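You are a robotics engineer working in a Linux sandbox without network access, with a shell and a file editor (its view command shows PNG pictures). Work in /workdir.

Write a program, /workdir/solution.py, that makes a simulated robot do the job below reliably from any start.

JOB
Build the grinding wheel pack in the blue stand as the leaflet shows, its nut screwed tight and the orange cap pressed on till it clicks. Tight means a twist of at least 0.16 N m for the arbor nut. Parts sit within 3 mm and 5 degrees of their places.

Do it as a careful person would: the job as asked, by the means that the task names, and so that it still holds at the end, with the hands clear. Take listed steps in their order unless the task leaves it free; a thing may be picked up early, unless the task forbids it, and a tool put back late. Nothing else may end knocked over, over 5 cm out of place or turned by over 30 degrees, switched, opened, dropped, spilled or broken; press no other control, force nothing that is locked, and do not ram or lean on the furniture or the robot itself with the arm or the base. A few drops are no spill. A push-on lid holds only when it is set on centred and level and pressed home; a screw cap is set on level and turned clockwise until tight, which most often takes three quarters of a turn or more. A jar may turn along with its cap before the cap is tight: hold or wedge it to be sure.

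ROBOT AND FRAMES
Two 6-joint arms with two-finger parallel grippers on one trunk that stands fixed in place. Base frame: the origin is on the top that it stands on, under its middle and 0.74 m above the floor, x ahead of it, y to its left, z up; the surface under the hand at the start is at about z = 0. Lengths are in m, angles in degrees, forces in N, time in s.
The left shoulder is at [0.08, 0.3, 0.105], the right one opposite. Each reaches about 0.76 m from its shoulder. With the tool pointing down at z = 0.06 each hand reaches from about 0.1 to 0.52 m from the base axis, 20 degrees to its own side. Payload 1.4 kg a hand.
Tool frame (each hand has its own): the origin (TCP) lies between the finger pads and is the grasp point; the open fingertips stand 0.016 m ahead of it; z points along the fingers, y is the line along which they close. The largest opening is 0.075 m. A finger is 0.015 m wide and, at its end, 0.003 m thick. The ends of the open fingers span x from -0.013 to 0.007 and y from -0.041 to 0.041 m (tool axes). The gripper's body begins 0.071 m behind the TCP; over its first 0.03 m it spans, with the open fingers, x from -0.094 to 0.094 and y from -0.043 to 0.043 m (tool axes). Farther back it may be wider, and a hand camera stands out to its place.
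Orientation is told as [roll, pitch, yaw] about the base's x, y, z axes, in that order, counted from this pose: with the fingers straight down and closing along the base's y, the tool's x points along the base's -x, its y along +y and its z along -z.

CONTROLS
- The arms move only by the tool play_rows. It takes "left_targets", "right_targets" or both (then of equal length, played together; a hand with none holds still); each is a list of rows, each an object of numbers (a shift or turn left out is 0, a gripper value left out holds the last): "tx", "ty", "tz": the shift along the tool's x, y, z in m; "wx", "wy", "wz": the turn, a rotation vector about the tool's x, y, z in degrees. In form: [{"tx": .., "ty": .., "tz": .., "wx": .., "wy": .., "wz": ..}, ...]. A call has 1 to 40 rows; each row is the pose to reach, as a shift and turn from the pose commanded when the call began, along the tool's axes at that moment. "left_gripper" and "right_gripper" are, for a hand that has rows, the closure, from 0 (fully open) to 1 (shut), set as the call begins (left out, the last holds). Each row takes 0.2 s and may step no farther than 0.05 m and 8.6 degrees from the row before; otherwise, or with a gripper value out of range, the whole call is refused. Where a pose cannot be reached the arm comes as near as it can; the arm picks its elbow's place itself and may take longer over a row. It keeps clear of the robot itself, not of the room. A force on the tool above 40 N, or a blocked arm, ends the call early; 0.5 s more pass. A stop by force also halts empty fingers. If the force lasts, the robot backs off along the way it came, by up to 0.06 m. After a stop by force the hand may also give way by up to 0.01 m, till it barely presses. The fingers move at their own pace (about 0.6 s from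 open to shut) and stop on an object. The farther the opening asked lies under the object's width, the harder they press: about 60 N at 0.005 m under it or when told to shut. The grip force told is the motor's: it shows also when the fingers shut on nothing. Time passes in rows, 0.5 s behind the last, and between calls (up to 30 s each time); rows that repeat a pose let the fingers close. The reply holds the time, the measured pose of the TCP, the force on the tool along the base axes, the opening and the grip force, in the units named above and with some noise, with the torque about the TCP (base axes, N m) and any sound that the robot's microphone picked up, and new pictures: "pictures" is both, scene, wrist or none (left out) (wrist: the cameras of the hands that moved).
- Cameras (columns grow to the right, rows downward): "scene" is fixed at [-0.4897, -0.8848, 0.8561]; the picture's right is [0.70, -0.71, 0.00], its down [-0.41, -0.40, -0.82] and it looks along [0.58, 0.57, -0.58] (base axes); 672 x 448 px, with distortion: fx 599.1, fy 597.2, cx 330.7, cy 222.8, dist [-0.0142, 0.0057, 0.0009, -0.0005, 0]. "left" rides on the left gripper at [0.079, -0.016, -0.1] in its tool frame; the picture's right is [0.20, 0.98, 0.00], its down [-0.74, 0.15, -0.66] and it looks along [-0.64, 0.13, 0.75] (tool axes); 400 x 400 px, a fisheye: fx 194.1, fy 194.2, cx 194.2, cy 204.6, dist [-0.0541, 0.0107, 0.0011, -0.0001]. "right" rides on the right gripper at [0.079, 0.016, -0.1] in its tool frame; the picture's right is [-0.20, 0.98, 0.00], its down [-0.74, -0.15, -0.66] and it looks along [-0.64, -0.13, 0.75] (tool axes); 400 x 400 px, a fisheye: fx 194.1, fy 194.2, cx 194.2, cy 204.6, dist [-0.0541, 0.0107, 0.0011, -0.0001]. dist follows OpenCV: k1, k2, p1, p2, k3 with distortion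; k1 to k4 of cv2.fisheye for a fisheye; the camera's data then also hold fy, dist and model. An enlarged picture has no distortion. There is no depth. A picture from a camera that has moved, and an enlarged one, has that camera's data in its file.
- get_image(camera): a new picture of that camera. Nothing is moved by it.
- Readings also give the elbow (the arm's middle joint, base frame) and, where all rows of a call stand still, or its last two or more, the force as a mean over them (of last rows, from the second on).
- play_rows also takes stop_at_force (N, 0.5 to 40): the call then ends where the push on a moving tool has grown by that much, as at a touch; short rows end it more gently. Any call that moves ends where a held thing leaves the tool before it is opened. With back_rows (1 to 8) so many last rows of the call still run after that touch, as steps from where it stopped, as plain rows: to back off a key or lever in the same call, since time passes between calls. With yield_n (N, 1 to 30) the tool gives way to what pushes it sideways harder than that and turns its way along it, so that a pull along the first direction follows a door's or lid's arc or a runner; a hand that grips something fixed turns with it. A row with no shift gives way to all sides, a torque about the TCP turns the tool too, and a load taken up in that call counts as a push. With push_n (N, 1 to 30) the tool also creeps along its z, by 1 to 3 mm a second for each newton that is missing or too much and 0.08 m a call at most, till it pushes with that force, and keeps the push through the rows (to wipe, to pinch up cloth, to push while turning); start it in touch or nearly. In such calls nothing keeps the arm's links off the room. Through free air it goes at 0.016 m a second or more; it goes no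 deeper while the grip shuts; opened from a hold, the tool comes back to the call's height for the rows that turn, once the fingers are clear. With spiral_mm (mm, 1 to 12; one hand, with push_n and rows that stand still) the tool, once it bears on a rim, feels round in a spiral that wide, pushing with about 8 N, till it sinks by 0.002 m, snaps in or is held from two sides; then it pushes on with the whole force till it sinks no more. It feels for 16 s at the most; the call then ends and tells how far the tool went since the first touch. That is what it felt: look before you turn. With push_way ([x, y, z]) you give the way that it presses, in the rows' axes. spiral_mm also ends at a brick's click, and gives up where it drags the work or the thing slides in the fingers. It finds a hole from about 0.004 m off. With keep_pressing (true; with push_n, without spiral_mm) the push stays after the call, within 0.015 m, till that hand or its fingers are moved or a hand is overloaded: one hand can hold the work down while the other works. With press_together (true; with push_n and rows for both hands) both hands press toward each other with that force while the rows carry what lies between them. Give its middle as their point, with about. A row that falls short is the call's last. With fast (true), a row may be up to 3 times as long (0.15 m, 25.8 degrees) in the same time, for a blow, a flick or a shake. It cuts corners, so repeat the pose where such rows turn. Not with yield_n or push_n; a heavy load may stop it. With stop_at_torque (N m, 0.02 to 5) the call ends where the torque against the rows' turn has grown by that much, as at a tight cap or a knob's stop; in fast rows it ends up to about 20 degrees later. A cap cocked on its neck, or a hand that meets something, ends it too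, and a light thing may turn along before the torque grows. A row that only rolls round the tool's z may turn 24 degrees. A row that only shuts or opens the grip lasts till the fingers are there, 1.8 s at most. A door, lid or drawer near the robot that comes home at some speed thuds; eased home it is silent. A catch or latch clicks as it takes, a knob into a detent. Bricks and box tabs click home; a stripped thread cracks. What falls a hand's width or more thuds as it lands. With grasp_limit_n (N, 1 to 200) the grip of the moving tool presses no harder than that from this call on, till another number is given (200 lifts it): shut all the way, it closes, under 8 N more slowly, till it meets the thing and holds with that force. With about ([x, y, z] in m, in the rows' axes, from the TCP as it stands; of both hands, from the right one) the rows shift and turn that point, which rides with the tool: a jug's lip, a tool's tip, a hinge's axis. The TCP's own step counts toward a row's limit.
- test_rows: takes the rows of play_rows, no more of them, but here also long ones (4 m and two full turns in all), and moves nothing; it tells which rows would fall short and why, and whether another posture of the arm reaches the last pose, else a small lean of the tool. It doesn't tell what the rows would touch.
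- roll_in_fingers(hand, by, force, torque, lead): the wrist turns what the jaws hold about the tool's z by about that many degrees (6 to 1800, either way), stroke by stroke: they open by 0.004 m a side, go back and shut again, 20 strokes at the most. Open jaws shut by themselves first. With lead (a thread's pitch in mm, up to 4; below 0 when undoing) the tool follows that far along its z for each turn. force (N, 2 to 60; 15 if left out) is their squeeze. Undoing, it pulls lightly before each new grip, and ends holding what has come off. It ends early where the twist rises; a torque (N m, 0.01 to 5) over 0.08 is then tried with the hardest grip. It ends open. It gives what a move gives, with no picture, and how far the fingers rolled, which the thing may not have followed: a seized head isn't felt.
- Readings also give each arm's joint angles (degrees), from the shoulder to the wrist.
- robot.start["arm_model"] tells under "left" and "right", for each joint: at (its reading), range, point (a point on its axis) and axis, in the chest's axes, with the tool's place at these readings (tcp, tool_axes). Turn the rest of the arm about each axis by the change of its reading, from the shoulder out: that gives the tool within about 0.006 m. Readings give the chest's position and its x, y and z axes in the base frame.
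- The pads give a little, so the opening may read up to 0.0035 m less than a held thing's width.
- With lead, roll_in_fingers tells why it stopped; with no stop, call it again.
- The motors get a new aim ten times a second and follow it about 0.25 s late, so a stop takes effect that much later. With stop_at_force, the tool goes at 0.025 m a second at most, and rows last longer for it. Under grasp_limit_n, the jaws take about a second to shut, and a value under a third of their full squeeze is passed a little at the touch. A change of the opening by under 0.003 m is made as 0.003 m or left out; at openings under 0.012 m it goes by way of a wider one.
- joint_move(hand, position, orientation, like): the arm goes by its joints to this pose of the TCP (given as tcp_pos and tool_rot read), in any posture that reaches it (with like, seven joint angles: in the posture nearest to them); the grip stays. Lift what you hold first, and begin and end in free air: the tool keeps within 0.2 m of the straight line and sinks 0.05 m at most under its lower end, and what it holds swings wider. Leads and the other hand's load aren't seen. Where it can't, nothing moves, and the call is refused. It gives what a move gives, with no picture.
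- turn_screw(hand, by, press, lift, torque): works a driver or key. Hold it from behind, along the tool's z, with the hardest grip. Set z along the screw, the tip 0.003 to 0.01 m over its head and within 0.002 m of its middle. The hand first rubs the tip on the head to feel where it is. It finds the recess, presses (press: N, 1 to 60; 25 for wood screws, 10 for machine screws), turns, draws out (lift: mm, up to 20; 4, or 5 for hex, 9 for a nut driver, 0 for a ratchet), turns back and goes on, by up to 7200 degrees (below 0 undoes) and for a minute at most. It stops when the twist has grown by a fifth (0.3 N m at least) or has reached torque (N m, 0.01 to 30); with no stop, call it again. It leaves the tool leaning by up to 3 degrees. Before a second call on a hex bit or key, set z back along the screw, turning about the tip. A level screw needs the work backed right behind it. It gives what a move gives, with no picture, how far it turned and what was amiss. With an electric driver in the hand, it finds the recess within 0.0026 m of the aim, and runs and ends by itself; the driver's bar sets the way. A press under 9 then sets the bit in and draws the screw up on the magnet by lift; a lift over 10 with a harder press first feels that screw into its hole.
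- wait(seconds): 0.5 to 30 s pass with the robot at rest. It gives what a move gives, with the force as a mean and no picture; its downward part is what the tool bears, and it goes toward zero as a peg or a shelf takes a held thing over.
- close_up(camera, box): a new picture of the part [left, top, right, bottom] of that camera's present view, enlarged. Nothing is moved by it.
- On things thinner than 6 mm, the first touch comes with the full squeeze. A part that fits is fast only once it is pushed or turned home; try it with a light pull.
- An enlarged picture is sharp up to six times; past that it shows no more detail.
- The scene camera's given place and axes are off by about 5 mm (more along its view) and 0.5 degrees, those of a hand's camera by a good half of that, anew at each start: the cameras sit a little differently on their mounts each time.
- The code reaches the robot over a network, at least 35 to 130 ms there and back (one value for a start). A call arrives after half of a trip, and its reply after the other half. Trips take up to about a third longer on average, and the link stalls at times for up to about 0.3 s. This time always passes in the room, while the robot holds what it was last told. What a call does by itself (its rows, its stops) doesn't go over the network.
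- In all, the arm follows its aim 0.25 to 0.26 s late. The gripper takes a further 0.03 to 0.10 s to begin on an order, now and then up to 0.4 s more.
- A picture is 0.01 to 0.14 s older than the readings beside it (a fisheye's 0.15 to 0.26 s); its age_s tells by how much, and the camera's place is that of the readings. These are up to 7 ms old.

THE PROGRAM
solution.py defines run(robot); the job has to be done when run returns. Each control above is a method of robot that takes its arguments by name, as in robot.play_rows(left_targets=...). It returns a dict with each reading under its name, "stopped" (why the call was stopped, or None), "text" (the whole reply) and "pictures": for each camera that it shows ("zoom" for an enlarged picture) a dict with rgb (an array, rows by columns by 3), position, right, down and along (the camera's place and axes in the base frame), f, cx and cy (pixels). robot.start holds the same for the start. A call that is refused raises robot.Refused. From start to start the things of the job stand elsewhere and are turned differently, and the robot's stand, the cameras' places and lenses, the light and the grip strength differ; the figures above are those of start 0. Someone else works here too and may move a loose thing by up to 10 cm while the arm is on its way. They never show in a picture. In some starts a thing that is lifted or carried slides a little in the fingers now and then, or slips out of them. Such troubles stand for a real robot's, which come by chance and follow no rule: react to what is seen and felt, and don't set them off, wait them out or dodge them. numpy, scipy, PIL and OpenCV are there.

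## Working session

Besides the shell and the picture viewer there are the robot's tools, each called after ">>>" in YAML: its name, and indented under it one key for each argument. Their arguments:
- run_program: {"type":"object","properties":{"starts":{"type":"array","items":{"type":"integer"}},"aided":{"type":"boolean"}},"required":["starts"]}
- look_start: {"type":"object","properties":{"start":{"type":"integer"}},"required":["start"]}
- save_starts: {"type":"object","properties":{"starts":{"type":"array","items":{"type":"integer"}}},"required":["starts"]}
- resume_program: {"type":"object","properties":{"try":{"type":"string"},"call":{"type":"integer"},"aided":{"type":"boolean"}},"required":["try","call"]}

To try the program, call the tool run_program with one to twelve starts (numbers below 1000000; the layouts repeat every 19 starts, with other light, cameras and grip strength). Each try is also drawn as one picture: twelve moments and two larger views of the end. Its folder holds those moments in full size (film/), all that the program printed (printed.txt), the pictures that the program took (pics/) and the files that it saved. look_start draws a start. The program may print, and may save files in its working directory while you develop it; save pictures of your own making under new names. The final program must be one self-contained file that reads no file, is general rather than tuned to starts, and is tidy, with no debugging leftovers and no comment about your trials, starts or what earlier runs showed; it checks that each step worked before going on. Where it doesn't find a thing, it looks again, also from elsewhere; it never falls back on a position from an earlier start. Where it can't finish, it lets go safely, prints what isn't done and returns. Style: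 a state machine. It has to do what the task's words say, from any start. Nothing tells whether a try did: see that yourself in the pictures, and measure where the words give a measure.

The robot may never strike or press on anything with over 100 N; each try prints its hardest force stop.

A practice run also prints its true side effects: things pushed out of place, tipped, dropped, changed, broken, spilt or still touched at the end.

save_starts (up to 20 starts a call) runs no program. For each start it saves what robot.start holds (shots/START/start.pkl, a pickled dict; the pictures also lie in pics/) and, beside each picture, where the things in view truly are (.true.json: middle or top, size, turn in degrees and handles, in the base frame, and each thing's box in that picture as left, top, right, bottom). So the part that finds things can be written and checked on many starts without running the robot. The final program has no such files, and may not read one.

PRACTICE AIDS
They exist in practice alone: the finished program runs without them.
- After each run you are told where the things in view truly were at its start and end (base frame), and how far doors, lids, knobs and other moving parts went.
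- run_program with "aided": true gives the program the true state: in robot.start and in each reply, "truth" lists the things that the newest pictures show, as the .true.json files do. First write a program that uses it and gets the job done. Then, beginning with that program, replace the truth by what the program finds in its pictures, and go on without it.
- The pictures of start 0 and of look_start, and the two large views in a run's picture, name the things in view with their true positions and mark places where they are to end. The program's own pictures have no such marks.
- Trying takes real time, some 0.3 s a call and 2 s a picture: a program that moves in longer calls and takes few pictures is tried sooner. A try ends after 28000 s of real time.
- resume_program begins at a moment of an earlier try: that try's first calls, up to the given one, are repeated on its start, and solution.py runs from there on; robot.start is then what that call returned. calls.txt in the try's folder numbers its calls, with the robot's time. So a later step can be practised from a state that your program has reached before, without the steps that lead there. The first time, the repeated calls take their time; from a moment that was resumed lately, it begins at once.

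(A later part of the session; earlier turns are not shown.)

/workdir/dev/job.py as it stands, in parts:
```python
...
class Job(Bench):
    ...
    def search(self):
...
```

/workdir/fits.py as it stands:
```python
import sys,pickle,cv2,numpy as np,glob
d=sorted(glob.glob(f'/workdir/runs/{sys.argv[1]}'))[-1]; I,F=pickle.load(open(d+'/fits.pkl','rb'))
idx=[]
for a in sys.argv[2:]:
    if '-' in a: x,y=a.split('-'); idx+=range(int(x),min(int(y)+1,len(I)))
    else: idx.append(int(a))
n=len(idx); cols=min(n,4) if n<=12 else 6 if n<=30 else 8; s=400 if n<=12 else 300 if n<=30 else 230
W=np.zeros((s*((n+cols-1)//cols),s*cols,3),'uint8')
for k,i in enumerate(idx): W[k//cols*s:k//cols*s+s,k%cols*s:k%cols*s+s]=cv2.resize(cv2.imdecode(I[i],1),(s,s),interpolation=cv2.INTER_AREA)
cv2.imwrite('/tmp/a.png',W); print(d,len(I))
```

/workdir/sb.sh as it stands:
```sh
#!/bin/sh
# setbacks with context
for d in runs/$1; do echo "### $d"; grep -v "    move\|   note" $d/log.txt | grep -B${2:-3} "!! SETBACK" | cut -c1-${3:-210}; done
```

>>> run_program:
  starts: [0,6,11,1,2,4,5,7,8,10]
  aided: true

```text
start 0: the program ran to its end; ended at 1013 s after 511 calls; force stops 0; side effects: none; picture: runs/034_start0/film.png
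truly, at the start (base frame, m): arbor stand middle [0.298, -0.087, 0.023], turned -88.0 degrees; grinding arbor middle [0.363, -0.395, 0.087], turned -90.0 degrees; red spacer middle [0.398, -0.262, 0.013], turned 62.0 degrees; gold flat wheel middle [0.388, 0.064, 0.013], turned 117.0 degrees; blue spacer middle [0.411, -0.088, 0.008], turned -166.0 degrees; green bevel wheel middle [0.363, 0.255, 0.014], turned -90.0 degrees; red spacer middle [0.228, -0.253, 0.011], turned 53.0 degrees; purple cup wheel middle [0.16, 0.065, 0.009], turned -88.0 degrees; brass washer middle [0.49, 0.229, 0.004], turned 126.0 degrees; arbor nut middle [0.082, 0.131, 0.006], turned 92.0 degrees; thread cap middle [0.162, -0.507, 0.008], turned 155.0 degrees; spacer board middle [0.32, -0.31, 0.015], turned -90.0 degrees; wheel board middle [0.32, 0.17, 0.007], turned -90.0 degrees; duster middle [0.286, 0.442, 0.023], its own corners [[0.331, 0.48, 0.001], [0.387, 0.384, 0.002], [0.283, 0.456, 0.058], [0.262, 0.545, 0.001]], 23% lying open; leaflet middle [0.568, -0.076, 0.133], turned -95.0 degrees
truly, at the end (base frame, m): arbor stand middle [0.298, -0.087, 0.023], turned -88.0 degrees; grinding arbor middle [0.298, -0.087, 0.103], turned 149.0 degrees; gold flat wheel middle [0.299, -0.086, 0.08], turned -81.0 degrees; blue spacer middle [0.299, -0.086, 0.093], turned 17.0 degrees; green bevel wheel middle [0.299, -0.087, 0.106], turned 43.0 degrees; red spacer middle [0.299, -0.086, 0.117], turned -57.0 degrees; purple cup wheel middle [0.299, -0.086, 0.131], turned 106.0 degrees; yellow spacer middle [0.299, -0.086, 0.139], turned -6.0 degrees; brass washer middle [0.298, -0.086, 0.154], turned -101.0 degrees; arbor nut middle [0.298, -0.087, 0.165], turned -94.0 degrees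; thread cap middle [0.298, -0.087, 0.181], turned -102.0 degrees; duster middle [0.286, 0.442, 0.023], its own corners [[0.331, 0.48, 0.001], [0.387, 0.384, 0.002], [0.283, 0.456, 0.058], [0.262, 0.545, 0.001]], 23% lying open; wheel board middle [0.32, 0.17, 0.007], turned -90.0 degrees; spacer board middle [0.321, -0.311, 0.015], turned -90.0 degrees
The wheel pack is built.
calls 511 cpu 53

start 6: the program ran to its end; ended at 1062 s after 534 calls; force stops 0; side effects: none; picture: runs/034_start6/film.png
truly, at the start (base frame, m): arbor stand middle [0.248, -0.101, 0.023], turned -90.0 degrees; grinding arbor middle [0.298, -0.463, 0.087], turned -89.0 degrees; red spacer middle [0.297, -0.521, 0.009], turned 14.0 degrees; gold flat wheel middle [0.332, 0.037, 0.013], turned -23.0 degrees; blue spacer middle [0.153, -0.285, 0.012], turned -67.0 degrees; green bevel wheel middle [0.309, 0.213, 0.014], turned -92.0 degrees; red spacer middle [0.355, -0.38, 0.009], turned -105.0 degrees; purple cup wheel middle [0.477, 0.153, 0.009], turned 69.0 degrees; yellow spacer middle [0.413, -0.451, 0.011], turned -77.0 degrees; brass washer middle [0.062, 0.143, 0.004], turned -52.0 degrees; arbor nut middle [0.185, 0.221, 0.014], turned -113.0 degrees; thread cap middle [0.261, -0.218, 0.008], turned 5.0 degrees; spacer board middle [0.255, -0.378, 0.015], turned -89.0 degrees; leaflet middle [0.519, -0.116, 0.133], turned -92.0 degrees; duster middle [0.236, 0.392, 0.023], its own corners [[0.281, 0.43, 0.001], [0.337, 0.334, 0.002], [0.233, 0.406, 0.058], [0.212, 0.495, 0.001]], 23% lying open; wheel board middle [0.264, 0.129, 0.007], turned -92.0 degrees
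truly, at the end (base frame, m): arbor stand middle [0.248, -0.101, 0.023], turned -90.0 degrees; grinding arbor middle [0.248, -0.101, 0.103], turned 164.0 degrees; gold flat wheel middle [0.248, -0.102, 0.08], turned 129.0 degrees; blue spacer middle [0.248, -0.102, 0.093], turned -121.0 degrees; green bevel wheel middle [0.248, -0.102, 0.106], turned 34.0 degrees; red spacer middle [0.248, -0.102, 0.117], turned 131.0 degrees; purple cup wheel middle [0.248, -0.102, 0.131], turned -115.0 degrees; yellow spacer middle [0.248, -0.102, 0.139], turned 165.0 degrees; brass washer middle [0.248, -0.102, 0.154], turned 46.0 degrees; arbor nut middle [0.248, -0.101, 0.165], turned 97.0 degrees; thread cap middle [0.248, -0.101, 0.181], turned 41.0 degrees; duster middle [0.236, 0.392, 0.023], its own corners [[0.281, 0.43, 0.001], [0.337, 0.334, 0.002], [0.233, 0.406, 0.058], [0.212, 0.495, 0.001]], 23% lying open; spacer board middle [0.254, -0.381, 0.015], turned -89.0 degrees; wheel board middle [0.264, 0.129, 0.007], turned -92.0 degrees
setback 500 pick orange cap : the orange cap is not where it was expected
The wheel pack is built.
calls 534 cpu 63

start 11: the program ran to its end; ended at 1074 s after 555 calls; force stops 0; side effects: none; picture: runs/034_start11/film.png
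truly, at the start (base frame, m): arbor stand middle [0.293, -0.179, 0.023], turned -90.0 degrees; grinding arbor middle [0.354, -0.494, 0.087], turned -94.0 degrees; red spacer middle [0.177, -0.373, 0.005], turned 158.0 degrees; gold flat wheel middle [0.373, -0.042, 0.013], turned 7.0 degrees; blue spacer middle [0.165, -0.439, 0.008], turned -37.0 degrees; green bevel wheel middle [0.363, 0.155, 0.014], turned -90.0 degrees; red spacer middle [0.288, -0.648, 0.005], turned 27.0 degrees; purple cup wheel middle [0.111, -0.097, 0.009], turned 176.0 degrees; yellow spacer middle [0.391, -0.295, 0.019], turned -69.0 degrees; brass washer middle [0.094, 0.098, 0.004], turned -94.0 degrees; arbor nut middle [0.563, 0.131, 0.006], turned -109.0 degrees; duster middle [0.286, 0.342, 0.023], its own corners [[0.331, 0.38, 0.001], [0.387, 0.284, 0.002], [0.283, 0.356, 0.058], [0.262, 0.445, 0.001]], 23% lying open; spacer board middle [0.317, -0.406, 0.015], turned -94.0 degrees; leaflet middle [0.573, -0.162, 0.133], turned -87.0 degrees; wheel board middle [0.32, 0.07, 0.007], turned -90.0 degrees
truly, at the end (base frame, m): arbor stand middle [0.293, -0.179, 0.023], turned -90.0 degrees; grinding arbor middle [0.293, -0.179, 0.103], turned 147.0 degrees; red spacer middle [0.293, -0.179, 0.117], turned 106.0 degrees; gold flat wheel middle [0.293, -0.179, 0.08], turned 173.0 degrees; blue spacer middle [0.293, -0.179, 0.093], turned -107.0 degrees; green bevel wheel middle [0.293, -0.179, 0.106], turned 62.0 degrees; purple cup wheel middle [0.293, -0.179, 0.131], turned -10.0 degrees; yellow spacer middle [0.293, -0.179, 0.139], turned 137.0 degrees; brass washer middle [0.293, -0.179, 0.154], turned 19.0 degrees; arbor nut middle [0.293, -0.179, 0.165], turned 85.0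 degrees; thread cap middle [0.293, -0.179, 0.181], turned -30.0 degrees; duster middle [0.286, 0.342, 0.023], its own corners [[0.331, 0.38, 0.001], [0.387, 0.284, 0.002], [0.283, 0.356, 0.058], [0.262, 0.445, 0.001]], 23% lying open; spacer board middle [0.317, -0.406, 0.015], turned -94.0 degrees; wheel board middle [0.32, 0.07, 0.007], turned -90.0 degrees
setback 329 pick arbor nut : the fingers missed the arbor nut
setback 338 pick arbor nut : the arbor nut is not where it was expected
The wheel pack is built.
calls 555 cpu 56

start 1: the program ran to its end; ended at 945 s after 473 calls; force stops 0; side effects: none; picture: runs/034_start1/film.png
truly, at the start (base frame, m): arbor stand middle [0.31, 0.021, 0.023], turned -92.0 degrees; grinding arbor middle [0.363, -0.295, 0.087], turned -90.0 degrees; red spacer middle [0.262, -0.328, 0.013], turned 22.0 degrees; gold flat wheel middle [0.339, 0.155, 0.013], turned -30.0 degrees; blue spacer middle [0.098, -0.132, 0.008], turned 111.0 degrees; green bevel wheel middle [0.372, 0.346, 0.014], turned -91.0 degrees; red spacer middle [0.459, -0.251, 0.005], turned -8.0 degrees; purple cup wheel middle [0.182, 0.302, 0.009], turned 165.0 degrees; yellow spacer middle [0.2, -0.123, 0.011], turned -24.0 degrees; brass washer middle [0.432, 0.134, 0.008], turned 0.0 degrees; arbor nut middle [0.512, 0.312, 0.006], turned -141.0 degrees; thread cap middle [0.164, -0.011, 0.008], turned 136.0 degrees; wheel board middle [0.328, 0.262, 0.007], turned -91.0 degrees; spacer board middle [0.32, -0.21, 0.015], turned -90.0 degrees; duster middle [0.286, 0.542, 0.023], its own corners [[0.331, 0.58, 0.001], [0.387, 0.484, 0.002], [0.283, 0.556, 0.058], [0.262, 0.645, 0.001]], 23% lying open; leaflet middle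 [0.566, 0.049, 0.133], turned -91.0 degrees
truly, at the end (base frame, m): arbor stand middle [0.31, 0.021, 0.023], turned -92.0 degrees; grinding arbor middle [0.309, 0.021, 0.103], turned 143.0 degrees; gold flat wheel middle [0.309, 0.021, 0.08], turned 130.0 degrees; green bevel wheel middle [0.309, 0.021, 0.106], turned 33.0 degrees; purple cup wheel middle [0.309, 0.021, 0.131], turned -94.0 degrees; yellow spacer middle [0.309, 0.021, 0.139], turned 176.0 degrees; brass washer middle [0.309, 0.021, 0.154], turned 137.0 degrees; arbor nut middle [0.309, 0.021, 0.165], turned 114.0 degrees; thread cap middle [0.309, 0.021, 0.181], turned 160.0 degrees; duster middle [0.286, 0.542, 0.023], its own corners [[0.331, 0.58, 0.001], [0.387, 0.484, 0.002], [0.283, 0.556, 0.058], [0.262, 0.645, 0.001]], 23% lying open; wheel board middle [0.328, 0.262, 0.007], turned -91.0 degrees; spacer board middle [0.32, -0.21, 0.015], turned -90.0 degrees
The wheel pack is built.
calls 473 cpu 52

start 2: the program ran to its end; ended at 992 s after 517 calls; force stops 0; side effects: none; picture: runs/034_start2/film.png
truly, at the start (base frame, m): arbor stand middle [0.315, 0.148, 0.023], turned -87.0 degrees; grinding arbor middle [0.363, -0.195, 0.087], turned -90.0 degrees; red spacer middle [0.334, -0.054, 0.013], turned -11.0 degrees; gold flat wheel middle [0.322, 0.278, 0.013], turned 12.0 degrees; blue spacer middle [0.258, -0.284, 0.008], turned 41.0 degrees; green bevel wheel middle [0.363, 0.455, 0.014], turned -90.0 degrees; red spacer middle [0.176, -0.047, 0.005], turned -46.0 degrees; purple cup wheel middle [0.096, 0.475, 0.009], turned 66.0 degrees; yellow spacer middle [0.47, -0.243, 0.011], turned 22.0 degrees; brass washer middle [0.169, 0.247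, 0.004], turned -109.0 degrees; arbor nut middle [0.471, 0.53, 0.006], turned 165.0 degrees; thread cap middle [0.279, -0.195, 0.016], turned 103.0 degrees; wheel board middle [0.32, 0.37, 0.007], turned -90.0 degrees; leaflet middle [0.557, 0.134, 0.133], turned -94.0 degrees; spacer board middle [0.32, -0.11, 0.015], turned -90.0 degrees; duster middle [0.286, 0.642, 0.023], its own corners [[0.331, 0.68, 0.001], [0.387, 0.584, 0.002], [0.283, 0.656, 0.058], [0.262, 0.745, 0.001]], 23% lying open
truly, at the end (base frame, m): arbor stand middle [0.315, 0.148, 0.023], turned -87.0 degrees; grinding arbor middle [0.315, 0.148, 0.103], turned 121.0 degrees; red spacer middle [0.315, 0.148, 0.117], turned -175.0 degrees; gold flat wheel middle [0.314, 0.148, 0.08], turned 157.0 degrees; blue spacer middle [0.314, 0.148, 0.093], turned -73.0 degrees; green bevel wheel middle [0.315, 0.148, 0.106], turned 20.0 degrees; red spacer middle [0.315, 0.148, 0.07], turned 120.0 degrees; purple cup wheel middle [0.315, 0.148, 0.131], turned 92.0 degrees; yellow spacer middle [0.315, 0.148, 0.139], turned -113.0 degrees; brass washer middle [0.315, 0.148, 0.154], turned -4.0 degrees; arbor nut middle [0.315, 0.148, 0.165], turned -29.0 degrees; thread cap middle [0.315, 0.148, 0.181], turned -165.0 degrees; wheel board middle [0.32, 0.37, 0.007], turned -90.0 degrees; duster middle [0.286, 0.642, 0.023], its own corners [[0.331, 0.68, 0.001], [0.387, 0.584, 0.002], [0.283, 0.656, 0.058], [0.262, 0.745, 0.001]], 23% lying open; spacer board middle [0.32, -0.11, 0.015], turned -90.0 degrees
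The wheel pack is built.
calls 517 cpu 55

start 4: the program ran to its end; ended at 992 s after 514 calls; force stops 0; side effects: none; picture: runs/034_start4/film.png
truly, at the start (base frame, m): arbor stand middle [0.29, -0.151, 0.023], turned -88.0 degrees; grinding arbor middle [0.366, -0.486, 0.087], turned -93.0 degrees; red spacer middle [0.194, -0.506, 0.005], turned -120.0 degrees; gold flat wheel middle [0.085, -0.1, 0.005], turned 69.0 degrees; blue spacer middle [0.408, -0.268, 0.014], turned -7.0 degrees; green bevel wheel middle [0.363, 0.155, 0.014], turned -90.0 degrees; red spacer middle [0.347, -0.318, 0.013], turned 43.0 degrees; purple cup wheel middle [0.158, 0.081, 0.009], turned -132.0 degrees; yellow spacer middle [0.299, -0.457, 0.019], turned 162.0 degrees; brass washer middle [0.567, 0.101, 0.004], turned -74.0 degrees; arbor nut middle [0.362, 0.013, 0.014], turned -89.0 degrees; thread cap middle [0.2, -0.334, 0.008], turned -139.0 degrees; duster middle [0.286, 0.342, 0.023], its own corners [[0.331, 0.38, 0.001], [0.387, 0.284, 0.002], [0.283, 0.356, 0.058], [0.262, 0.445, 0.001]], 23% lying open; spacer board middle [0.328, -0.398, 0.015], turned -93.0 degrees; leaflet middle [0.554, -0.178, 0.133], turned -90.0 degrees; wheel board middle [0.32, 0.07, 0.007], turned -90.0 degrees
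truly, at the end (base frame, m): arbor stand middle [0.29, -0.151, 0.023], turned -88.0 degrees; gold flat wheel middle [0.289, -0.152, 0.08], turned 151.0 degrees; green bevel wheel middle [0.289, -0.152, 0.106], turned 49.0 degrees; red spacer middle [0.289, -0.152, 0.117], turned -102.0 degrees; purple cup wheel middle [0.289, -0.152, 0.131], turned 1.0 degrees; yellow spacer middle [0.29, -0.152, 0.139], turned 48.0 degrees; brass washer middle [0.289, -0.152, 0.154], turned 119.0 degrees; arbor nut middle [0.29, -0.152, 0.165], turned 131.0 degrees; thread cap middle [0.29, -0.152, 0.181], turned -8.0 degrees; duster middle [0.286, 0.342, 0.023], its own corners [[0.331, 0.38, 0.001], [0.387, 0.284, 0.002], [0.283, 0.356, 0.058], [0.262, 0.445, 0.001]], 23% lying open; spacer board middle [0.328, -0.399, 0.015], turned -93.0 degrees; wheel board middle [0.32, 0.07, 0.007], turned -90.0 degrees
The wheel pack is built.
calls 514 cpu 56

start 5: the program ran to its end; ended at 1100 s after 555 calls; force stops 0; side effects: none; picture: runs/034_start5/film.png
truly, at the start (base frame, m): arbor stand middle [0.29, 0.13, 0.023], turned -90.0 degrees; grinding arbor middle [0.363, -0.195, 0.087], turned -90.0 degrees; red spacer middle [0.251, -0.176, 0.013], turned 111.0 degrees; gold flat wheel middle [0.237, 0.328, 0.013], turned -71.0 degrees; blue spacer middle [0.367, 0.028, 0.013], turned 98.0 degrees; green bevel wheel middle [0.362, 0.455, 0.014], turned -90.0 degrees; red spacer middle [0.515, -0.13, 0.005], turned -150.0 degrees; purple cup wheel middle [0.372, 0.255, 0.017], turned -62.0 degrees; yellow spacer middle [0.07, -0.114, 0.011], turned -91.0 degrees; brass washer middle [0.346, 0.335, 0.012], turned 152.0 degrees; arbor nut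 middle [0.241, 0.463, 0.014], turned 104.0 degrees; thread cap middle [0.284, -0.248, 0.012], turned -76.0 degrees; wheel board middle [0.32, 0.37, 0.007], turned -90.0 degrees; leaflet middle [0.551, 0.145, 0.133], turned -88.0 degrees; spacer board middle [0.32, -0.11, 0.015], turned -90.0 degrees; duster middle [0.286, 0.642, 0.023], its own corners [[0.331, 0.68, 0.001], [0.387, 0.584, 0.002], [0.283, 0.656, 0.058], [0.262, 0.745, 0.001]], 23% lying open
truly, at the end (base frame, m): arbor stand middle [0.29, 0.13, 0.023], turned -90.0 degrees; grinding arbor middle [0.29, 0.13, 0.103], turned 128.0 degrees; gold flat wheel middle [0.29, 0.13, 0.08], turned 32.0 degrees; green bevel wheel middle [0.29, 0.13, 0.106], turned 24.0 degrees; red spacer middle [0.289, 0.13, 0.117], turned 28.0 degrees; purple cup wheel middle [0.289, 0.13, 0.131], turned 44.0 degrees; yellow spacer middle [0.289, 0.13, 0.139], turned 180.0 degrees; brass washer middle [0.289, 0.13, 0.154], turned -76.0 degrees; arbor nut middle [0.29, 0.13, 0.165], turned -100.0 degrees; thread cap middle [0.29, 0.13, 0.181], turned 78.0 degrees; duster middle [0.286, 0.642, 0.023], its own corners [[0.331, 0.68, 0.001], [0.387, 0.584, 0.002], [0.283, 0.656, 0.058], [0.262, 0.745, 0.001]], 23% lying open; wheel board middle [0.32, 0.37, 0.007], turned -90.0 degrees; spacer board middle [0.32, -0.109, 0.015], turned -90.0 degrees
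setback 254 align purple cup wheel : stopped in row 8 (left hand): the held thing left the tool; the commanded pose is now the measured one
setback 293 pick yellow spacer : something holds the hand back
setback 510 pick orange cap : something holds the hand back
The wheel pack is built.
calls 555 cpu 57

start 7: the program ran to its end; ended at 1079 s after 558 calls; force stops 0; side effects: none; picture: runs/034_start7/film.png
truly, at the start (base frame, m): arbor stand middle [0.28, 0.025, 0.023], turned -82.0 degrees; grinding arbor middle [0.363, -0.295, 0.087], turned -90.0 degrees; gold flat wheel middle [0.152, 0.2, 0.005], turned 3.0 degrees; blue spacer middle [0.407, -0.172, 0.016], turned 88.0 degrees; green bevel wheel middle [0.336, 0.351, 0.014], turned -83.0 degrees; red spacer middle [0.282, -0.403, 0.005], turned -23.0 degrees; purple cup wheel middle [0.524, 0.406, 0.009], turned -15.0 degrees; yellow spacer middle [0.305, -0.347, 0.017], turned -39.0 degrees; brass washer middle [0.445, 0.332, 0.004], turned -46.0 degrees; arbor nut middle [0.152, 0.399, 0.006], turned 112.0 degrees; thread cap middle [0.07, -0.154, 0.008], turned 145.0 degrees; wheel board middle [0.304, 0.262, 0.007], turned -83.0 degrees; spacer board middle [0.32, -0.21, 0.015], turned -90.0 degrees; duster middle [0.286, 0.542, 0.023], its own corners [[0.331, 0.58, 0.001], [0.387, 0.484, 0.002], [0.283, 0.556, 0.058], [0.262, 0.645, 0.001]], 23% lying open; leaflet middle [0.582, 0.05, 0.133], turned -90.0 degrees
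truly, at the end (base frame, m): arbor stand middle [0.28, 0.025, 0.023], turned -82.0 degrees; grinding arbor middle [0.28, 0.026, 0.103], turned 145.0 degrees; red spacer middle [0.279, 0.025, 0.07], turned 159.0 degrees; gold flat wheel middle [0.279, 0.025, 0.08], turned 115.0 degrees; blue spacer middle [0.279, 0.026, 0.093], turned -48.0 degrees; green bevel wheel middle [0.279, 0.026, 0.106], turned 42.0 degrees; red spacer middle [0.279, 0.025, 0.117], turned -114.0 degrees; purple cup wheel middle [0.279, 0.026, 0.131], turned -171.0 degrees; yellow spacer middle [0.279, 0.026, 0.139], turned -151.0 degrees; brass washer middle [0.279, 0.026, 0.154], turned 85.0 degrees; arbor nut middle [0.28, 0.026, 0.165], turned 172.0 degrees; thread cap middle [0.28, 0.026, 0.181], turned 14.0 degrees; duster middle [0.286, 0.542, 0.023], its own corners [[0.331, 0.58, 0.001], [0.387, 0.484, 0.002], [0.283, 0.556, 0.058], [0.262, 0.645, 0.001]], 23% lying open; wheel board middle [0.304, 0.262, 0.007], turned -83.0 degrees; spacer board middle [0.32, -0.21, 0.015], turned -90.0 degrees
setback 524 pick orange cap : the orange cap is not where it was expected
The wheel pack is built.
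calls 558 cpu 68

start 8: the program ran to its end; ended at 941 s after 484 calls; force stops 0; side effects: none; picture: runs/034_start8/film.png
truly, at the start (base frame, m): arbor stand middle [0.298, -0.071, 0.023], turned -74.0 degrees; grinding arbor middle [0.363, -0.395, 0.087], turned -90.0 degrees; red spacer middle [0.306, -0.439, 0.013], turned -94.0 degrees; gold flat wheel middle [0.064, 0.154, 0.005], turned 35.0 degrees; blue spacer middle [0.363, -0.334, 0.016], turned -8.0 degrees; green bevel wheel middle [0.365, 0.257, 0.014], turned -89.0 degrees; red spacer middle [0.47, -0.391, 0.005], turned 129.0 degrees; purple cup wheel middle [0.146, -0.007, 0.009], turned -56.0 degrees; yellow spacer middle [0.204, -0.296, 0.011], turned 180.0 degrees; brass washer middle [0.366, 0.172, 0.012], turned -89.0 degrees; arbor nut middle [0.371, 0.097, 0.014], turned -66.0 degrees; thread cap middle [0.143, -0.434, 0.008], turned -48.0 degrees; spacer board middle [0.32, -0.31, 0.015], turned -90.0 degrees; wheel board middle [0.324, 0.171, 0.007], turned -89.0 degrees; duster middle [0.286, 0.442, 0.023], its own corners [[0.331, 0.48, 0.001], [0.387, 0.384, 0.002], [0.283, 0.456, 0.058], [0.262, 0.545, 0.001]], 23% lying open; leaflet middle [0.539, -0.074, 0.133], turned -89.0 degrees
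truly, at the end (base frame, m): arbor stand middle [0.298, -0.071, 0.023], turned -74.0 degrees; grinding arbor middle [0.298, -0.071, 0.103], turned 150.0 degrees; gold flat wheel middle [0.298, -0.071, 0.08], turned 151.0 degrees; green bevel wheel middle [0.298, -0.072, 0.106], turned 46.0 degrees; purple cup wheel middle [0.298, -0.072, 0.131], turned 97.0 degrees; yellow spacer middle [0.298, -0.072, 0.139], turned 103.0 degrees; brass washer middle [0.297, -0.071, 0.154], turned 59.0 degrees; arbor nut middle [0.298, -0.071, 0.165], turned 161.0 degrees; thread cap middle [0.298, -0.071, 0.181], turned 81.0 degrees; duster middle [0.286, 0.442, 0.023], its own corners [[0.331, 0.48, 0.001], [0.387, 0.384, 0.002], [0.283, 0.456, 0.058], [0.262, 0.545, 0.001]], 23% lying open; spacer board middle [0.32, -0.31, 0.015], turned -90.0 degrees; wheel board middle [0.324, 0.171, 0.007], turned -89.0 degrees
The wheel pack is built.
calls 484 cpu 51

start 10: the program ran to its end; ended at 933 s after 469 calls; force stops 0; side effects: none; picture: runs/034_start10/film.png
truly, at the start (base frame, m): arbor stand middle [0.319, -0.179, 0.023], turned -94.0 degrees; grinding arbor middle [0.362, -0.495, 0.087], turned -90.0 degrees; red spacer middle [0.457, -0.529, 0.005], turned -178.0 degrees; gold flat wheel middle [0.216, 0.002, 0.013], turned 110.0 degrees; blue spacer middle [0.225, -0.629, 0.008], turned 13.0 degrees; green bevel wheel middle [0.348, 0.127, 0.014], turned -93.0 degrees; red spacer middle [0.122, -0.508, 0.005], turned -77.0 degrees; purple cup wheel middle [0.21, 0.086, 0.015], turned 168.0 degrees; yellow spacer middle [0.359, -0.348, 0.019], turned -32.0 degrees; brass washer middle [0.394, 0.027, 0.01], turned -123.0 degrees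; arbor nut middle [0.368, -0.043, 0.014], turned 175.0 degrees; thread cap middle [0.234, -0.424, 0.016], turned -92.0 degrees; duster middle [0.286, 0.342, 0.023], its own corners [[0.331, 0.38, 0.001], [0.387, 0.284, 0.002], [0.283, 0.356, 0.058], [0.262, 0.445, 0.001]], 23% lying open; spacer board middle [0.32, -0.41, 0.015], turned -90.0 degrees; leaflet middle [0.569, -0.166, 0.133], turned -93.0 degrees; wheel board middle [0.301, 0.044, 0.007], turned -93.0 degrees
truly, at the end (base frame, m): arbor stand middle [0.319, -0.179, 0.023], turned -94.0 degrees; gold flat wheel middle [0.32, -0.18, 0.08], turned -107.0 degrees; green bevel wheel middle [0.32, -0.18, 0.106], turned 59.0 degrees; purple cup wheel middle [0.32, -0.18, 0.131], turned -53.0 degrees; yellow spacer middle [0.32, -0.18, 0.139], turned -173.0 degrees; brass washer middle [0.32, -0.18, 0.154], turned 37.0 degrees; arbor nut middle [0.32, -0.18, 0.165], turned 38.0 degrees; thread cap middle [0.32, -0.18, 0.181], turned -6.0 degrees; duster middle [0.286, 0.342, 0.023], its own corners [[0.331, 0.38, 0.001], [0.387, 0.284, 0.002], [0.283, 0.356, 0.058], [0.262, 0.445, 0.001]], 23% lying open; spacer board middle [0.32, -0.41, 0.015], turned -90.0 degrees; wheel board middle [0.301, 0.044, 0.007], turned -93.0 degrees
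The wheel pack is built.
calls 469 cpu 48
```

```bash
cd /workdir; ./sb.sh '034_start5' 9 190; ./sb.sh '034_start11' 7 190; ./sb.sh '034_start[67]' 3 190
```

```text
### runs/034_start5
[240 419s]     colour purple cup wheel 0.89
[240 419s]   grasp left turn 0 lean 30 lift 0.0 0.0
[244 423s]   fit#112 purple cup wheel m 0.72 at [380.2 245.6   7.2] tilt 0.4 moved [ 0.9  0.1 -0.   0.1  0.1  0. ] | vs truth [ 8.3 -9.5 -1.3] tilt 0
[244 423s]     colour purple cup wheel 0.93
[250 433s]     grip (0.0,) gap 56.0 57.8
[252 435s]   fit#113 purple cup wheel m 0.68 at [378.7 245.4  31.4] tilt 0.6 moved [-0.8 -0.6 -0.5 -0.1  0.1 -0.6] | vs truth [ 6.7 -8.7 -1.1] tilt 0
[252 435s]     colour purple cup wheel 0.91
[252 435s] == align purple cup wheel
[253 438s]    TEXT play_rows ['heard: thud', 'stopped in row 8 (left hand): the held thing left the tool; the commanded pose is now the measured one']
[254 439s] !! SETBACK stopped in row 8 (left hand): the held thing left the tool; the commanded pose is now the measured one
--
[280 479s]     colour purple cup wheel 0.72
[280 479s] == pick yellow spacer
[280 479s]   grasp right turn 50 lean 32 lift 0.0 0.0
[282 486s]     grip (np.float64(0.046),) gap 45.8 0.0
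[285 494s]   fit#122 yellow spacer m 0.93 at [  66.9 -113.4    1.6] tilt 0.9 moved [-0.4  2.3 -3.7  1.7  0.4 -0.1] | vs truth [-3.   0.4  1.6] tilt 0
[285 494s]     colour yellow spacer 0.89
[285 494s]   grasp right turn 50 lean 32 lift 0.0 0.0
[289 498s]   fit#123 yellow spacer m 0.82 at [  67.6 -113.7    1.8] tilt 1.2 moved [ 0.7 -0.3  0.2  0.1  0.2 -0.4] | vs truth [-2.3  0.2  1.8] tilt 0
[289 498s]     colour yellow spacer 0.83
[293 504s] !! SETBACK something holds the hand back
--
[496 991s]     colour arbor nut 0.99
[496 991s] == pick orange cap
[496 991s]   grasp right turn 50 lean 12 lift 0.0 0.0
[498 999s]     grip (np.float64(0.04),) gap 39.5 0.0
[501 1004s]   fit#147 orange cap m 0.75 at [ 276.4 -245.9    4.7] tilt 28.5 moved [-1.4  3.5 -1.3  1.2  0.1  0.5] | vs truth [-7.6 -1.5 -0.7] tilt 28
[501 1004s]     colour orange cap 0.91
[501 1004s]   grasp right turn 50 lean 12 lift 0.0 0.0
[505 1009s]   fit#148 orange cap m 0.64 at [ 276.8 -245.4    4.9] tilt 28.5 moved [0.4 0.5 0.2 0.  0.1 0.1] | vs truth [-7.2 -1.  -0.5] tilt 28
[505 1009s]     colour orange cap 0.77
[510 1016s] !! SETBACK something holds the hand back
### runs/034_start11
[316 529s]     grip (np.float64(0.054),) gap 54.1 0.0
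[319 534s]   fit#129 arbor nut m 0.71 at [583.1 117.7  -1. ] tilt 0.4 moved [10.5 -4.4 -1.9  0.1 -0.3  0.8] | vs truth [ 20.1 -13.3  -1. ] tilt 0
[319 534s]     colour arbor nut 1.00
[319 534s]   grasp left turn 0 lean 24 lift 0.0 0.0
[323 538s]   fit#130 arbor nut m 0.64 at [591.8 114.9   6.7] tilt 1.6 moved [ 8.7 -2.8  7.7 -0.8 -1.9 -0.5] | vs truth [ 28.6 -16.    6.7] tilt 0
[323 538s]     colour arbor nut 0.99
[329 546s]     grip (0.0,) gap 0.0 32.8
[329 546s] !! SETBACK the fingers missed the arbor nut
--
[330 549s]     grip (np.float64(0.054),) gap 53.9 0.0
[331 550s] == pick arbor nut
[331 550s]   grasp left turn -40 lean 36 lift 0.0 0.0
[334 554s]   fit#131 arbor nut m 0.58 at [589.  102.4  14.8] tilt 3.9 moved [ -2.8 -12.5   8.1  -1.8  -1.5  -3.5] | vs truth [ 32.7 -13.3  14.8] tilt 0
[334 554s]     colour arbor nut 1.00
[334 554s]   grasp left turn -50 lean 36 lift 0.0 0.0
[338 558s]   fit#132 arbor nut m 0.21 at [586.5 103.4  10.2] tilt 9.7 moved [-2.5  1.  -4.5 11.7 -0.4 -1.4] | vs truth [ 30.1 -13.5  10.1] tilt 0
[338 558s] !! SETBACK the arbor nut is not where it was expected
### runs/034_start6
[496 1006s]   grasp right turn -10 lean 16 lift 0.0 0.0
[497 1008s]     grip (np.float64(0.04),) gap 39.7 0.1
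[500 1012s]   fit#156 orange cap m 0.08 at [ 263.4 -230.5    6.6] tilt 7.9 moved [  6.5 -14.6   6.5   7.8  -1.   -1.3] | vs truth [-70.7 -17.5   6. ] tilt 0
[500 1012s] !! SETBACK the orange cap is not where it was expected
### runs/034_start7
[519 1000s]   grasp left turn -20 lean 24 lift 0.0 0.0
[521 1004s]     grip (np.float64(0.04),) gap 40.0 0.1
[524 1014s]   fit#156 orange cap m 0.08 at [  68.4 -166.6    8.6] tilt 23.3 moved [ 4.7 -9.2  7.1 23.8  1.5  3.3] | vs truth [90.7 23.4  7.5] tilt 0
[524 1014s] !! SETBACK the orange cap is not where it was expected
```

```bash
cd /workdir; cat > tw.py <<'E'
import sys,glob,re
for d in sorted(glob.glob('/workdir/runs/'+sys.argv[1])):
    L=open(d+'/log.txt').read().split('\n'); o=[]; prev=None
    for l in L:
        if '== tighten' in l: o.append('|T')
        if '== screw' in l: o.append('|S')
        m=re.search(r'twist push (\S+) Tz (\S+) z (\S+).*?(?:rel (\S+))?$',l)
        if m:
            rel=float(m[4]) if m[4] else None
            dr='' if prev is None or rel is None else '/%d'%((prev-rel+90)%360-90); prev=rel
            o.append('%d%s'%(round(float(m[2])*100),dr))
    print(d.split('start')[1],len(o),' '.join(o[-int(sys.argv[2]) if sys.argv[2:] else -13:]))
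E
python tw.py '03[34]*'
```

```text
16 25 17/110 12/109 13/110 13/109 16/109 12/109 14/110 14/110 30/66 28/0 |T 13/0 34/11
0 25 11/109 7/110 11/110 11/108 11/110 10/109 7/109 10/110 25/66 21/0 |T 8/1 32/9
1 25 16/109 14/110 10/110 11/109 14/111 11/110 11/108 12/110 27/61 25/3 |T 12/0 37/12
10 25 14/109 16/110 13/110 16/109 13/110 13/110 14/109 16/110 26/65 28/0 |T 8/0 29/10
11 25 11/110 15/109 10/110 10/110 12/110 11/110 11/110 13/109 22/59 22/1 |T 7/0 30/6
2 25 14/109 17/110 19/110 14/110 16/110 15/111 18/109 15/110 25/57 31/1 |T 12/-1 35/9
4 25 12/109 13/110 15/109 15/110 14/109 16/110 13/110 12/110 25/62 25/2 |T 10/0 32/8
5 25 9/110 13/110 10/110 10/110 12/109 11/110 12/111 5/110 21/62 17/1 |T 7/0 36/10
6 25 13/110 14/111 11/109 9/111 12/110 15/110 12/111 15/110 27/55 25/1 |T 7/-1 33/10
7 27 13/100 14/101 10/99 9/99 17/101 13/100 15/101 14/100 21/48 26/0 |T 10/0 36/11
8 25 13/111 15/111 15/109 14/110 12/110 13/109 13/110 14/109 24/60 22/0 |T 12/1 33/7
```

```bash
cd /workdir; for s in 11 8 1 5; do awk '/== tighten/,/== check/' runs/034_start$s/log.txt | grep -B2 -A1 "push 27" | cut -c1-175; done; awk '/^\[28[5-9]|^\[29[0-3]/' runs/034_start5/log.txt | grep move | cut -c1-170;echo; awk '/^\[50[3-9]|^\[510/' runs/034_start5/log.txt | grep move | cut -c1-170; echo;  awk '/^\[24[3-9]/' runs/034_start5/log.txt | grep move | cut -c1-170; awk '/^\[25[4-9]|^\[26/' runs/034_start5/log.txt | grep -v move | cut -c1-170 | head; python fits.py 034_start11 129-132
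```

```text
[499 975s]     move r 1 miss [-0.5 -0.5  0.3 -0.3  0.4  0.2] lead [ 0.5  2.7  4.4  5.1  1.8 -0.4] F [ 1.3 -1.1 16.7] T [0.29, 0.08, -0.14] z 181.0
[500 978s]     move r 6 miss [ 0.1 -2.  -6.  -1.6  1.5  1.3] lead [ 0.6  4.3  4.6  9.6 -0.5  2.3] F [ 1.5 -2.6 20.4] T [0.12, -0.18, 0.29] z 174.7
[500 978s]   twist push 27 Tz 0.30 z 153.9 r nut [0.293, -0.179, 0.165] y86.0 t0 | arbor [0.293, -0.179, 0.103] y147.0 t0 rel 299.0
[501 980s]     move r 1 miss [ 0.9 -0.7 -2.4 -0.3  0.1  0.7] lead [ 0.7 -1.2  0.7 -0.6 -1.1  1.7] F [ 6.  -0.7  3.5] T [-0.16, 0.12, 0.15] z 178.3
[448 883s]     move r 1 miss [-0.1 -0.5 -1.3 -0.1 -0.   0.2] lead [-0.8  1.8  3.5  5.4  0.5 -0.5] F [ 2.1  5.3 13.5] T [-0.14, -0.04, -0.07] z 178.8
[449 886s]     move r 6 miss [ -0.4  -3.  -10.7  -2.5   1.5   1.3] lead [ 0.8  5.6  4.7  9.6 -0.3  2.6] F [ 2.1 -2.3 20.7] T [0.12, -0.06, 0.33] z 169.4
[449 886s]   twist push 27 Tz 0.33 z 149.3 r nut [0.298, -0.071, 0.165] y161.0 t0 | arbor [0.298, -0.071, 0.103] y150.0 t0 rel 11.0
[450 887s]     move r 1 miss [ 1.3 -0.2 -4.2 -0.6  0.6  0.9] lead [ 1.  -2.1  0.4 -1.5 -0.5  2.2] F [5.4 2.6 2.1] T [-0.17, 0.08, 0.16] z 176.0
[441 898s]     move l 1 miss [-0.4  1.  -1.8  0.6  0.2 -0.2] lead [-0.5  3.8  3.6  5.6  1.4 -1. ] F [ 2.3  0.8 16.1] T [-0.04, -0.03, -0.08] z 177.8
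[442 900s]     move l 6 miss [-1.6  4.  -9.8  2.4  1.6  1.4] lead [ 0.7  6.8  5.2 12.7 -0.3  2.1] F [-2.9 -0.2 22.2] T [0.07, -0.34, 0.36] z 169.7
[442 900s]   twist push 27 Tz 0.37 z 150.0 r nut [0.309, 0.021, 0.165] y115.0 t0 | arbor [0.309, 0.021, 0.103] y144.0 t0 rel 331.0
[443 902s]     move l 1 miss [-0.6  1.2  0.1  0.1  0.4  0.6] lead [ 0.4 -1.4  1.  -1.9  1.1  1.4] F [ 3.7 -5.4  4.3] T [0.25, 0.21, 0.11] z 179.6
[490 982s]     move l 1 miss [-0.3 -0.2 -0.2  0.4  0.1  0.1] lead [0.8 3.3 4.2 5.6 1.6 0.8] F [ 0.3 -3.4 19.3] T [0.26, -0.08, 0.14] z 182.1
[491 985s]     move l 6 miss [-0.9  0.2 -5.4  0.8  1.7  1.5] lead [ 0.6  5.   4.6  9.8 -0.8  2.1] F [-2.8 -2.4 18.9] T [0.06, -0.36, 0.36] z 176.8
[491 985s]   twist push 27 Tz 0.36 z 154.5 r nut [0.29, 0.13, 0.165] y-99.0 t0 | arbor [0.29, 0.13, 0.103] y129.0 t0 rel 132.0
[492 986s]     move l 1 miss [ 0.4 -1.5 -0.1 -0.7  0.3  0.7] lead [ 0.3 -1.3  1.  -0.4  0.1  1.3] F [ 3.1 -4.5  3.6] T [0.11, 0.16, 0.12] z 182.1
[285 494s]   fit#122 yellow spacer m 0.93 at [  66.9 -113.4    1.6] tilt 0.9 moved [-0.4  2.3 -3.7  1.7  0.4 -0.1] | vs truth [-3.   0.4  1.6] tilt 0
[287 496s]     move r 1 miss [ 3.8  0.2  0.5  0.4 -0.8  1.2] lead [ 1.7 -1.2  1.3 -1.9 -1.4  3. ] F [1.5 2.3 2.2] T [-0.13, -0.07, 0.01] z 66.3
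[288 498s]     move r 4 miss [ 4.1 -0.4 -1.2 -0.1 -0.5  1.1] lead [ 2.  -0.1  1.5 -2.2 -1.2  3.9] F [0.2 0.3 3.1] T [-0.12, -0.03, 0.04] z 34.6
[289 498s]   fit#123 yellow spacer m 0.82 at [  67.6 -113.7    1.8] tilt 1.2 moved [ 0.7 -0.3  0.2  0.1  0.2 -0.4] | vs truth [-2.3  0.2  1.8] tilt 0
[290 500s]     move r 1 miss [ 0.1 -0.2 -1.9 -0.2  0.3  0. ] lead [ 2.3 -1.4  1.3 -1.9 -1.   4.2] F [2.7 3.3 1.2] T [-0.08, -0.1, 0.02] z 30.1
[291 501s]     move r 1 miss [-1.4 -2.9 -0.6 -0.4  0.6 -0.1] lead [ 2.6 -1.3 -0.9  0.2  1.4  4.3] F [ 1.5  0.5 -3.6] T [0.12, 0.01, 0.09] z 31.4
[292 502s]     move r 1 miss [ 0.1  2.6  1.1 -0.  -0.1 -0.3] lead [ 2.2 -0.  -1.  -1.5  1.1  3.6] F [-0.2 -3.6 -1.7] T [-0.03, 0.08, 0.07] z 33.1
[293 504s]     move r 1 miss [ 8.4 -2.3 -0.2  0.4 -0.7  0.2] lead [ 1.9 -1.1  1.5  0.  -1.1  2.9] F [-0.3  3.1  1.1] T [0.04, -0.1, -0.06] z 31.8

[503 1006s]     move r 1 miss [2.  2.7 1.5 0.1 0.1 0.6] lead [-1.6 -1.6  2.3  1.7 -0.9 -0.9] F [3.  0.3 1. ] T [-0.11, -0.02, -0.03] z 56.3
[504 1009s]     move r 5 miss [ 6.1  3.  -0.1  0.2 -0.2  1. ] lead [-0.6 -1.   2.9 -0.8 -0.6  1.2] F [-1.7 -1.1  3.1] T [-0.08, 0.06, 0.02] z 26.6
[505 1009s]   fit#148 orange cap m 0.64 at [ 276.8 -245.4    4.9] tilt 28.5 moved [0.4 0.5 0.2 0.  0.1 0.1] | vs truth [-7.2 -1.  -0.5] tilt 28
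[506 1010s]     move r 1 miss [ 0.9  0.7 -1.1  0.4  0.2  0.1] lead [-0.9 -1.8  3.1 -0.8  1.8  1.3] F [ 4.  -2.2  4.1] T [-0.04, 0.0, 0.05] z 22.2
[507 1012s]     move r 1 miss [ 0.1  1.  -1.2  0.3  0.2  0.1] lead [-0.9 -2.2  3.   0.9  2.1  1.3] F [ 5.7 -2.2  3.4] T [-0.01, 0.01, -0.02] z 22.2
[508 1013s]     move r 1 miss [-1.2  1.4 -1.1  0.2  0.4  0. ] lead [-1.2 -2.4  2.4  1.9  2.2  1. ] F [ 4.7 -0.8 -0.9] T [0.07, -0.15, 0.06] z 22.2
[509 1015s]     move r 1 miss [-1.6 -1.1 -1.  -0.4  0.3  0.1] lead [-1.2 -2.4  0.5  1.8  1.7 -0.7] F [-0.5  0.5 -2.6] T [0.08, -0.05, -0.04] z 22.3
[510 1016s]     move r 1 miss [ 8.1 -0.7  5.   0.2 -1.4  0.1] lead [-1.1 -2.4  0.5  0.1 -0.6  0.3] F [-2.   0.6 -3.6] T [-0.07, 0.05, 0.0] z 28.3

[243 423s]     move l 4 miss [ 0.3 -0.9 -0.5 -0.1 -0.2 -0.1] lead [-0.4  1.   1.1 -1.4 -0.8 -0.5] F [0.  2.1 3.6] T [-0.01, 0.14, -0.11] z 35.2
[244 423s]   fit#112 purple cup wheel m 0.72 at [380.2 245.6   7.2] tilt 0.4 moved [ 0.9  0.1 -0.   0.1  0.1  0. ] | vs truth [ 8.3 -9.5 -1.3] tilt 0
[245 425s]     move l 1 miss [-1.6 -0.1 -1.6 -0.1  0.2  0. ] lead [ 0.8  1.   0.8 -1.5 -0.8  0.5] F [-1.2 -0.7  2. ] T [-0.07, 0.15, 0.03] z 30.0
[246 426s]     move l 1 miss [-1.4  0.4 -1.6  0.   0.3  0.2] lead [ 0.8  0.9 -1.6 -0.4 -0.7  0.7] F [-4.3 -0.5 -1.6] T [-0.05, 0.04, 0.02] z 30.0
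[247 428s]     move l 1 miss [ 2.5 -0.3  1.7 -0.1 -0.4  0. ] lead [ 0.7  0.4 -1.3 -0.1  0.2  0.7] F [-3.1 -0.5 -1.8] T [0.01, 0.04, 0.06] z 33.4
[248 429s]     move l 1 miss [-1.   1.1 -2.1  0.1  0.2  0.1] lead [ 0.1 -0.5  0.9  1.2 -0.3  0.4] F [ 2.9 -1.   0.3] T [-0.03, -0.12, 0.0] z 29.6
[249 431s]     move l 1 miss [-0.2 -0.3  0.5  0.   0.2  0. ] lead [-0.4 -1.2 -1.   1.  -0.3 -0.5] F [ 1.5  1.4 -3.3] T [-0.03, -0.09, -0.11] z 32.2
[254 439s] !! SETBACK stopped in row 8 (left hand): the held thing left the tool; the commanded pose is now the measured one
[254 439s] == recover purple cup wheel
[255 441s]     grip (np.float64(0.07200000000000001),) gap 72.1 0.0
[255 441s] == pick purple cup wheel
[255 441s] == search purple cup wheel
[258 444s]     colour purple cup wheel 0.83
[258 444s]   note purple cup wheel [374.2 204.8  11.3]
[258 444s] == pick purple cup wheel
[258 444s]   grasp left turn 40 lean 30 lift 0.0 0.0
[261 450s]     colour purple cup wheel 0.83
/workdir/runs/034_start11 158
```

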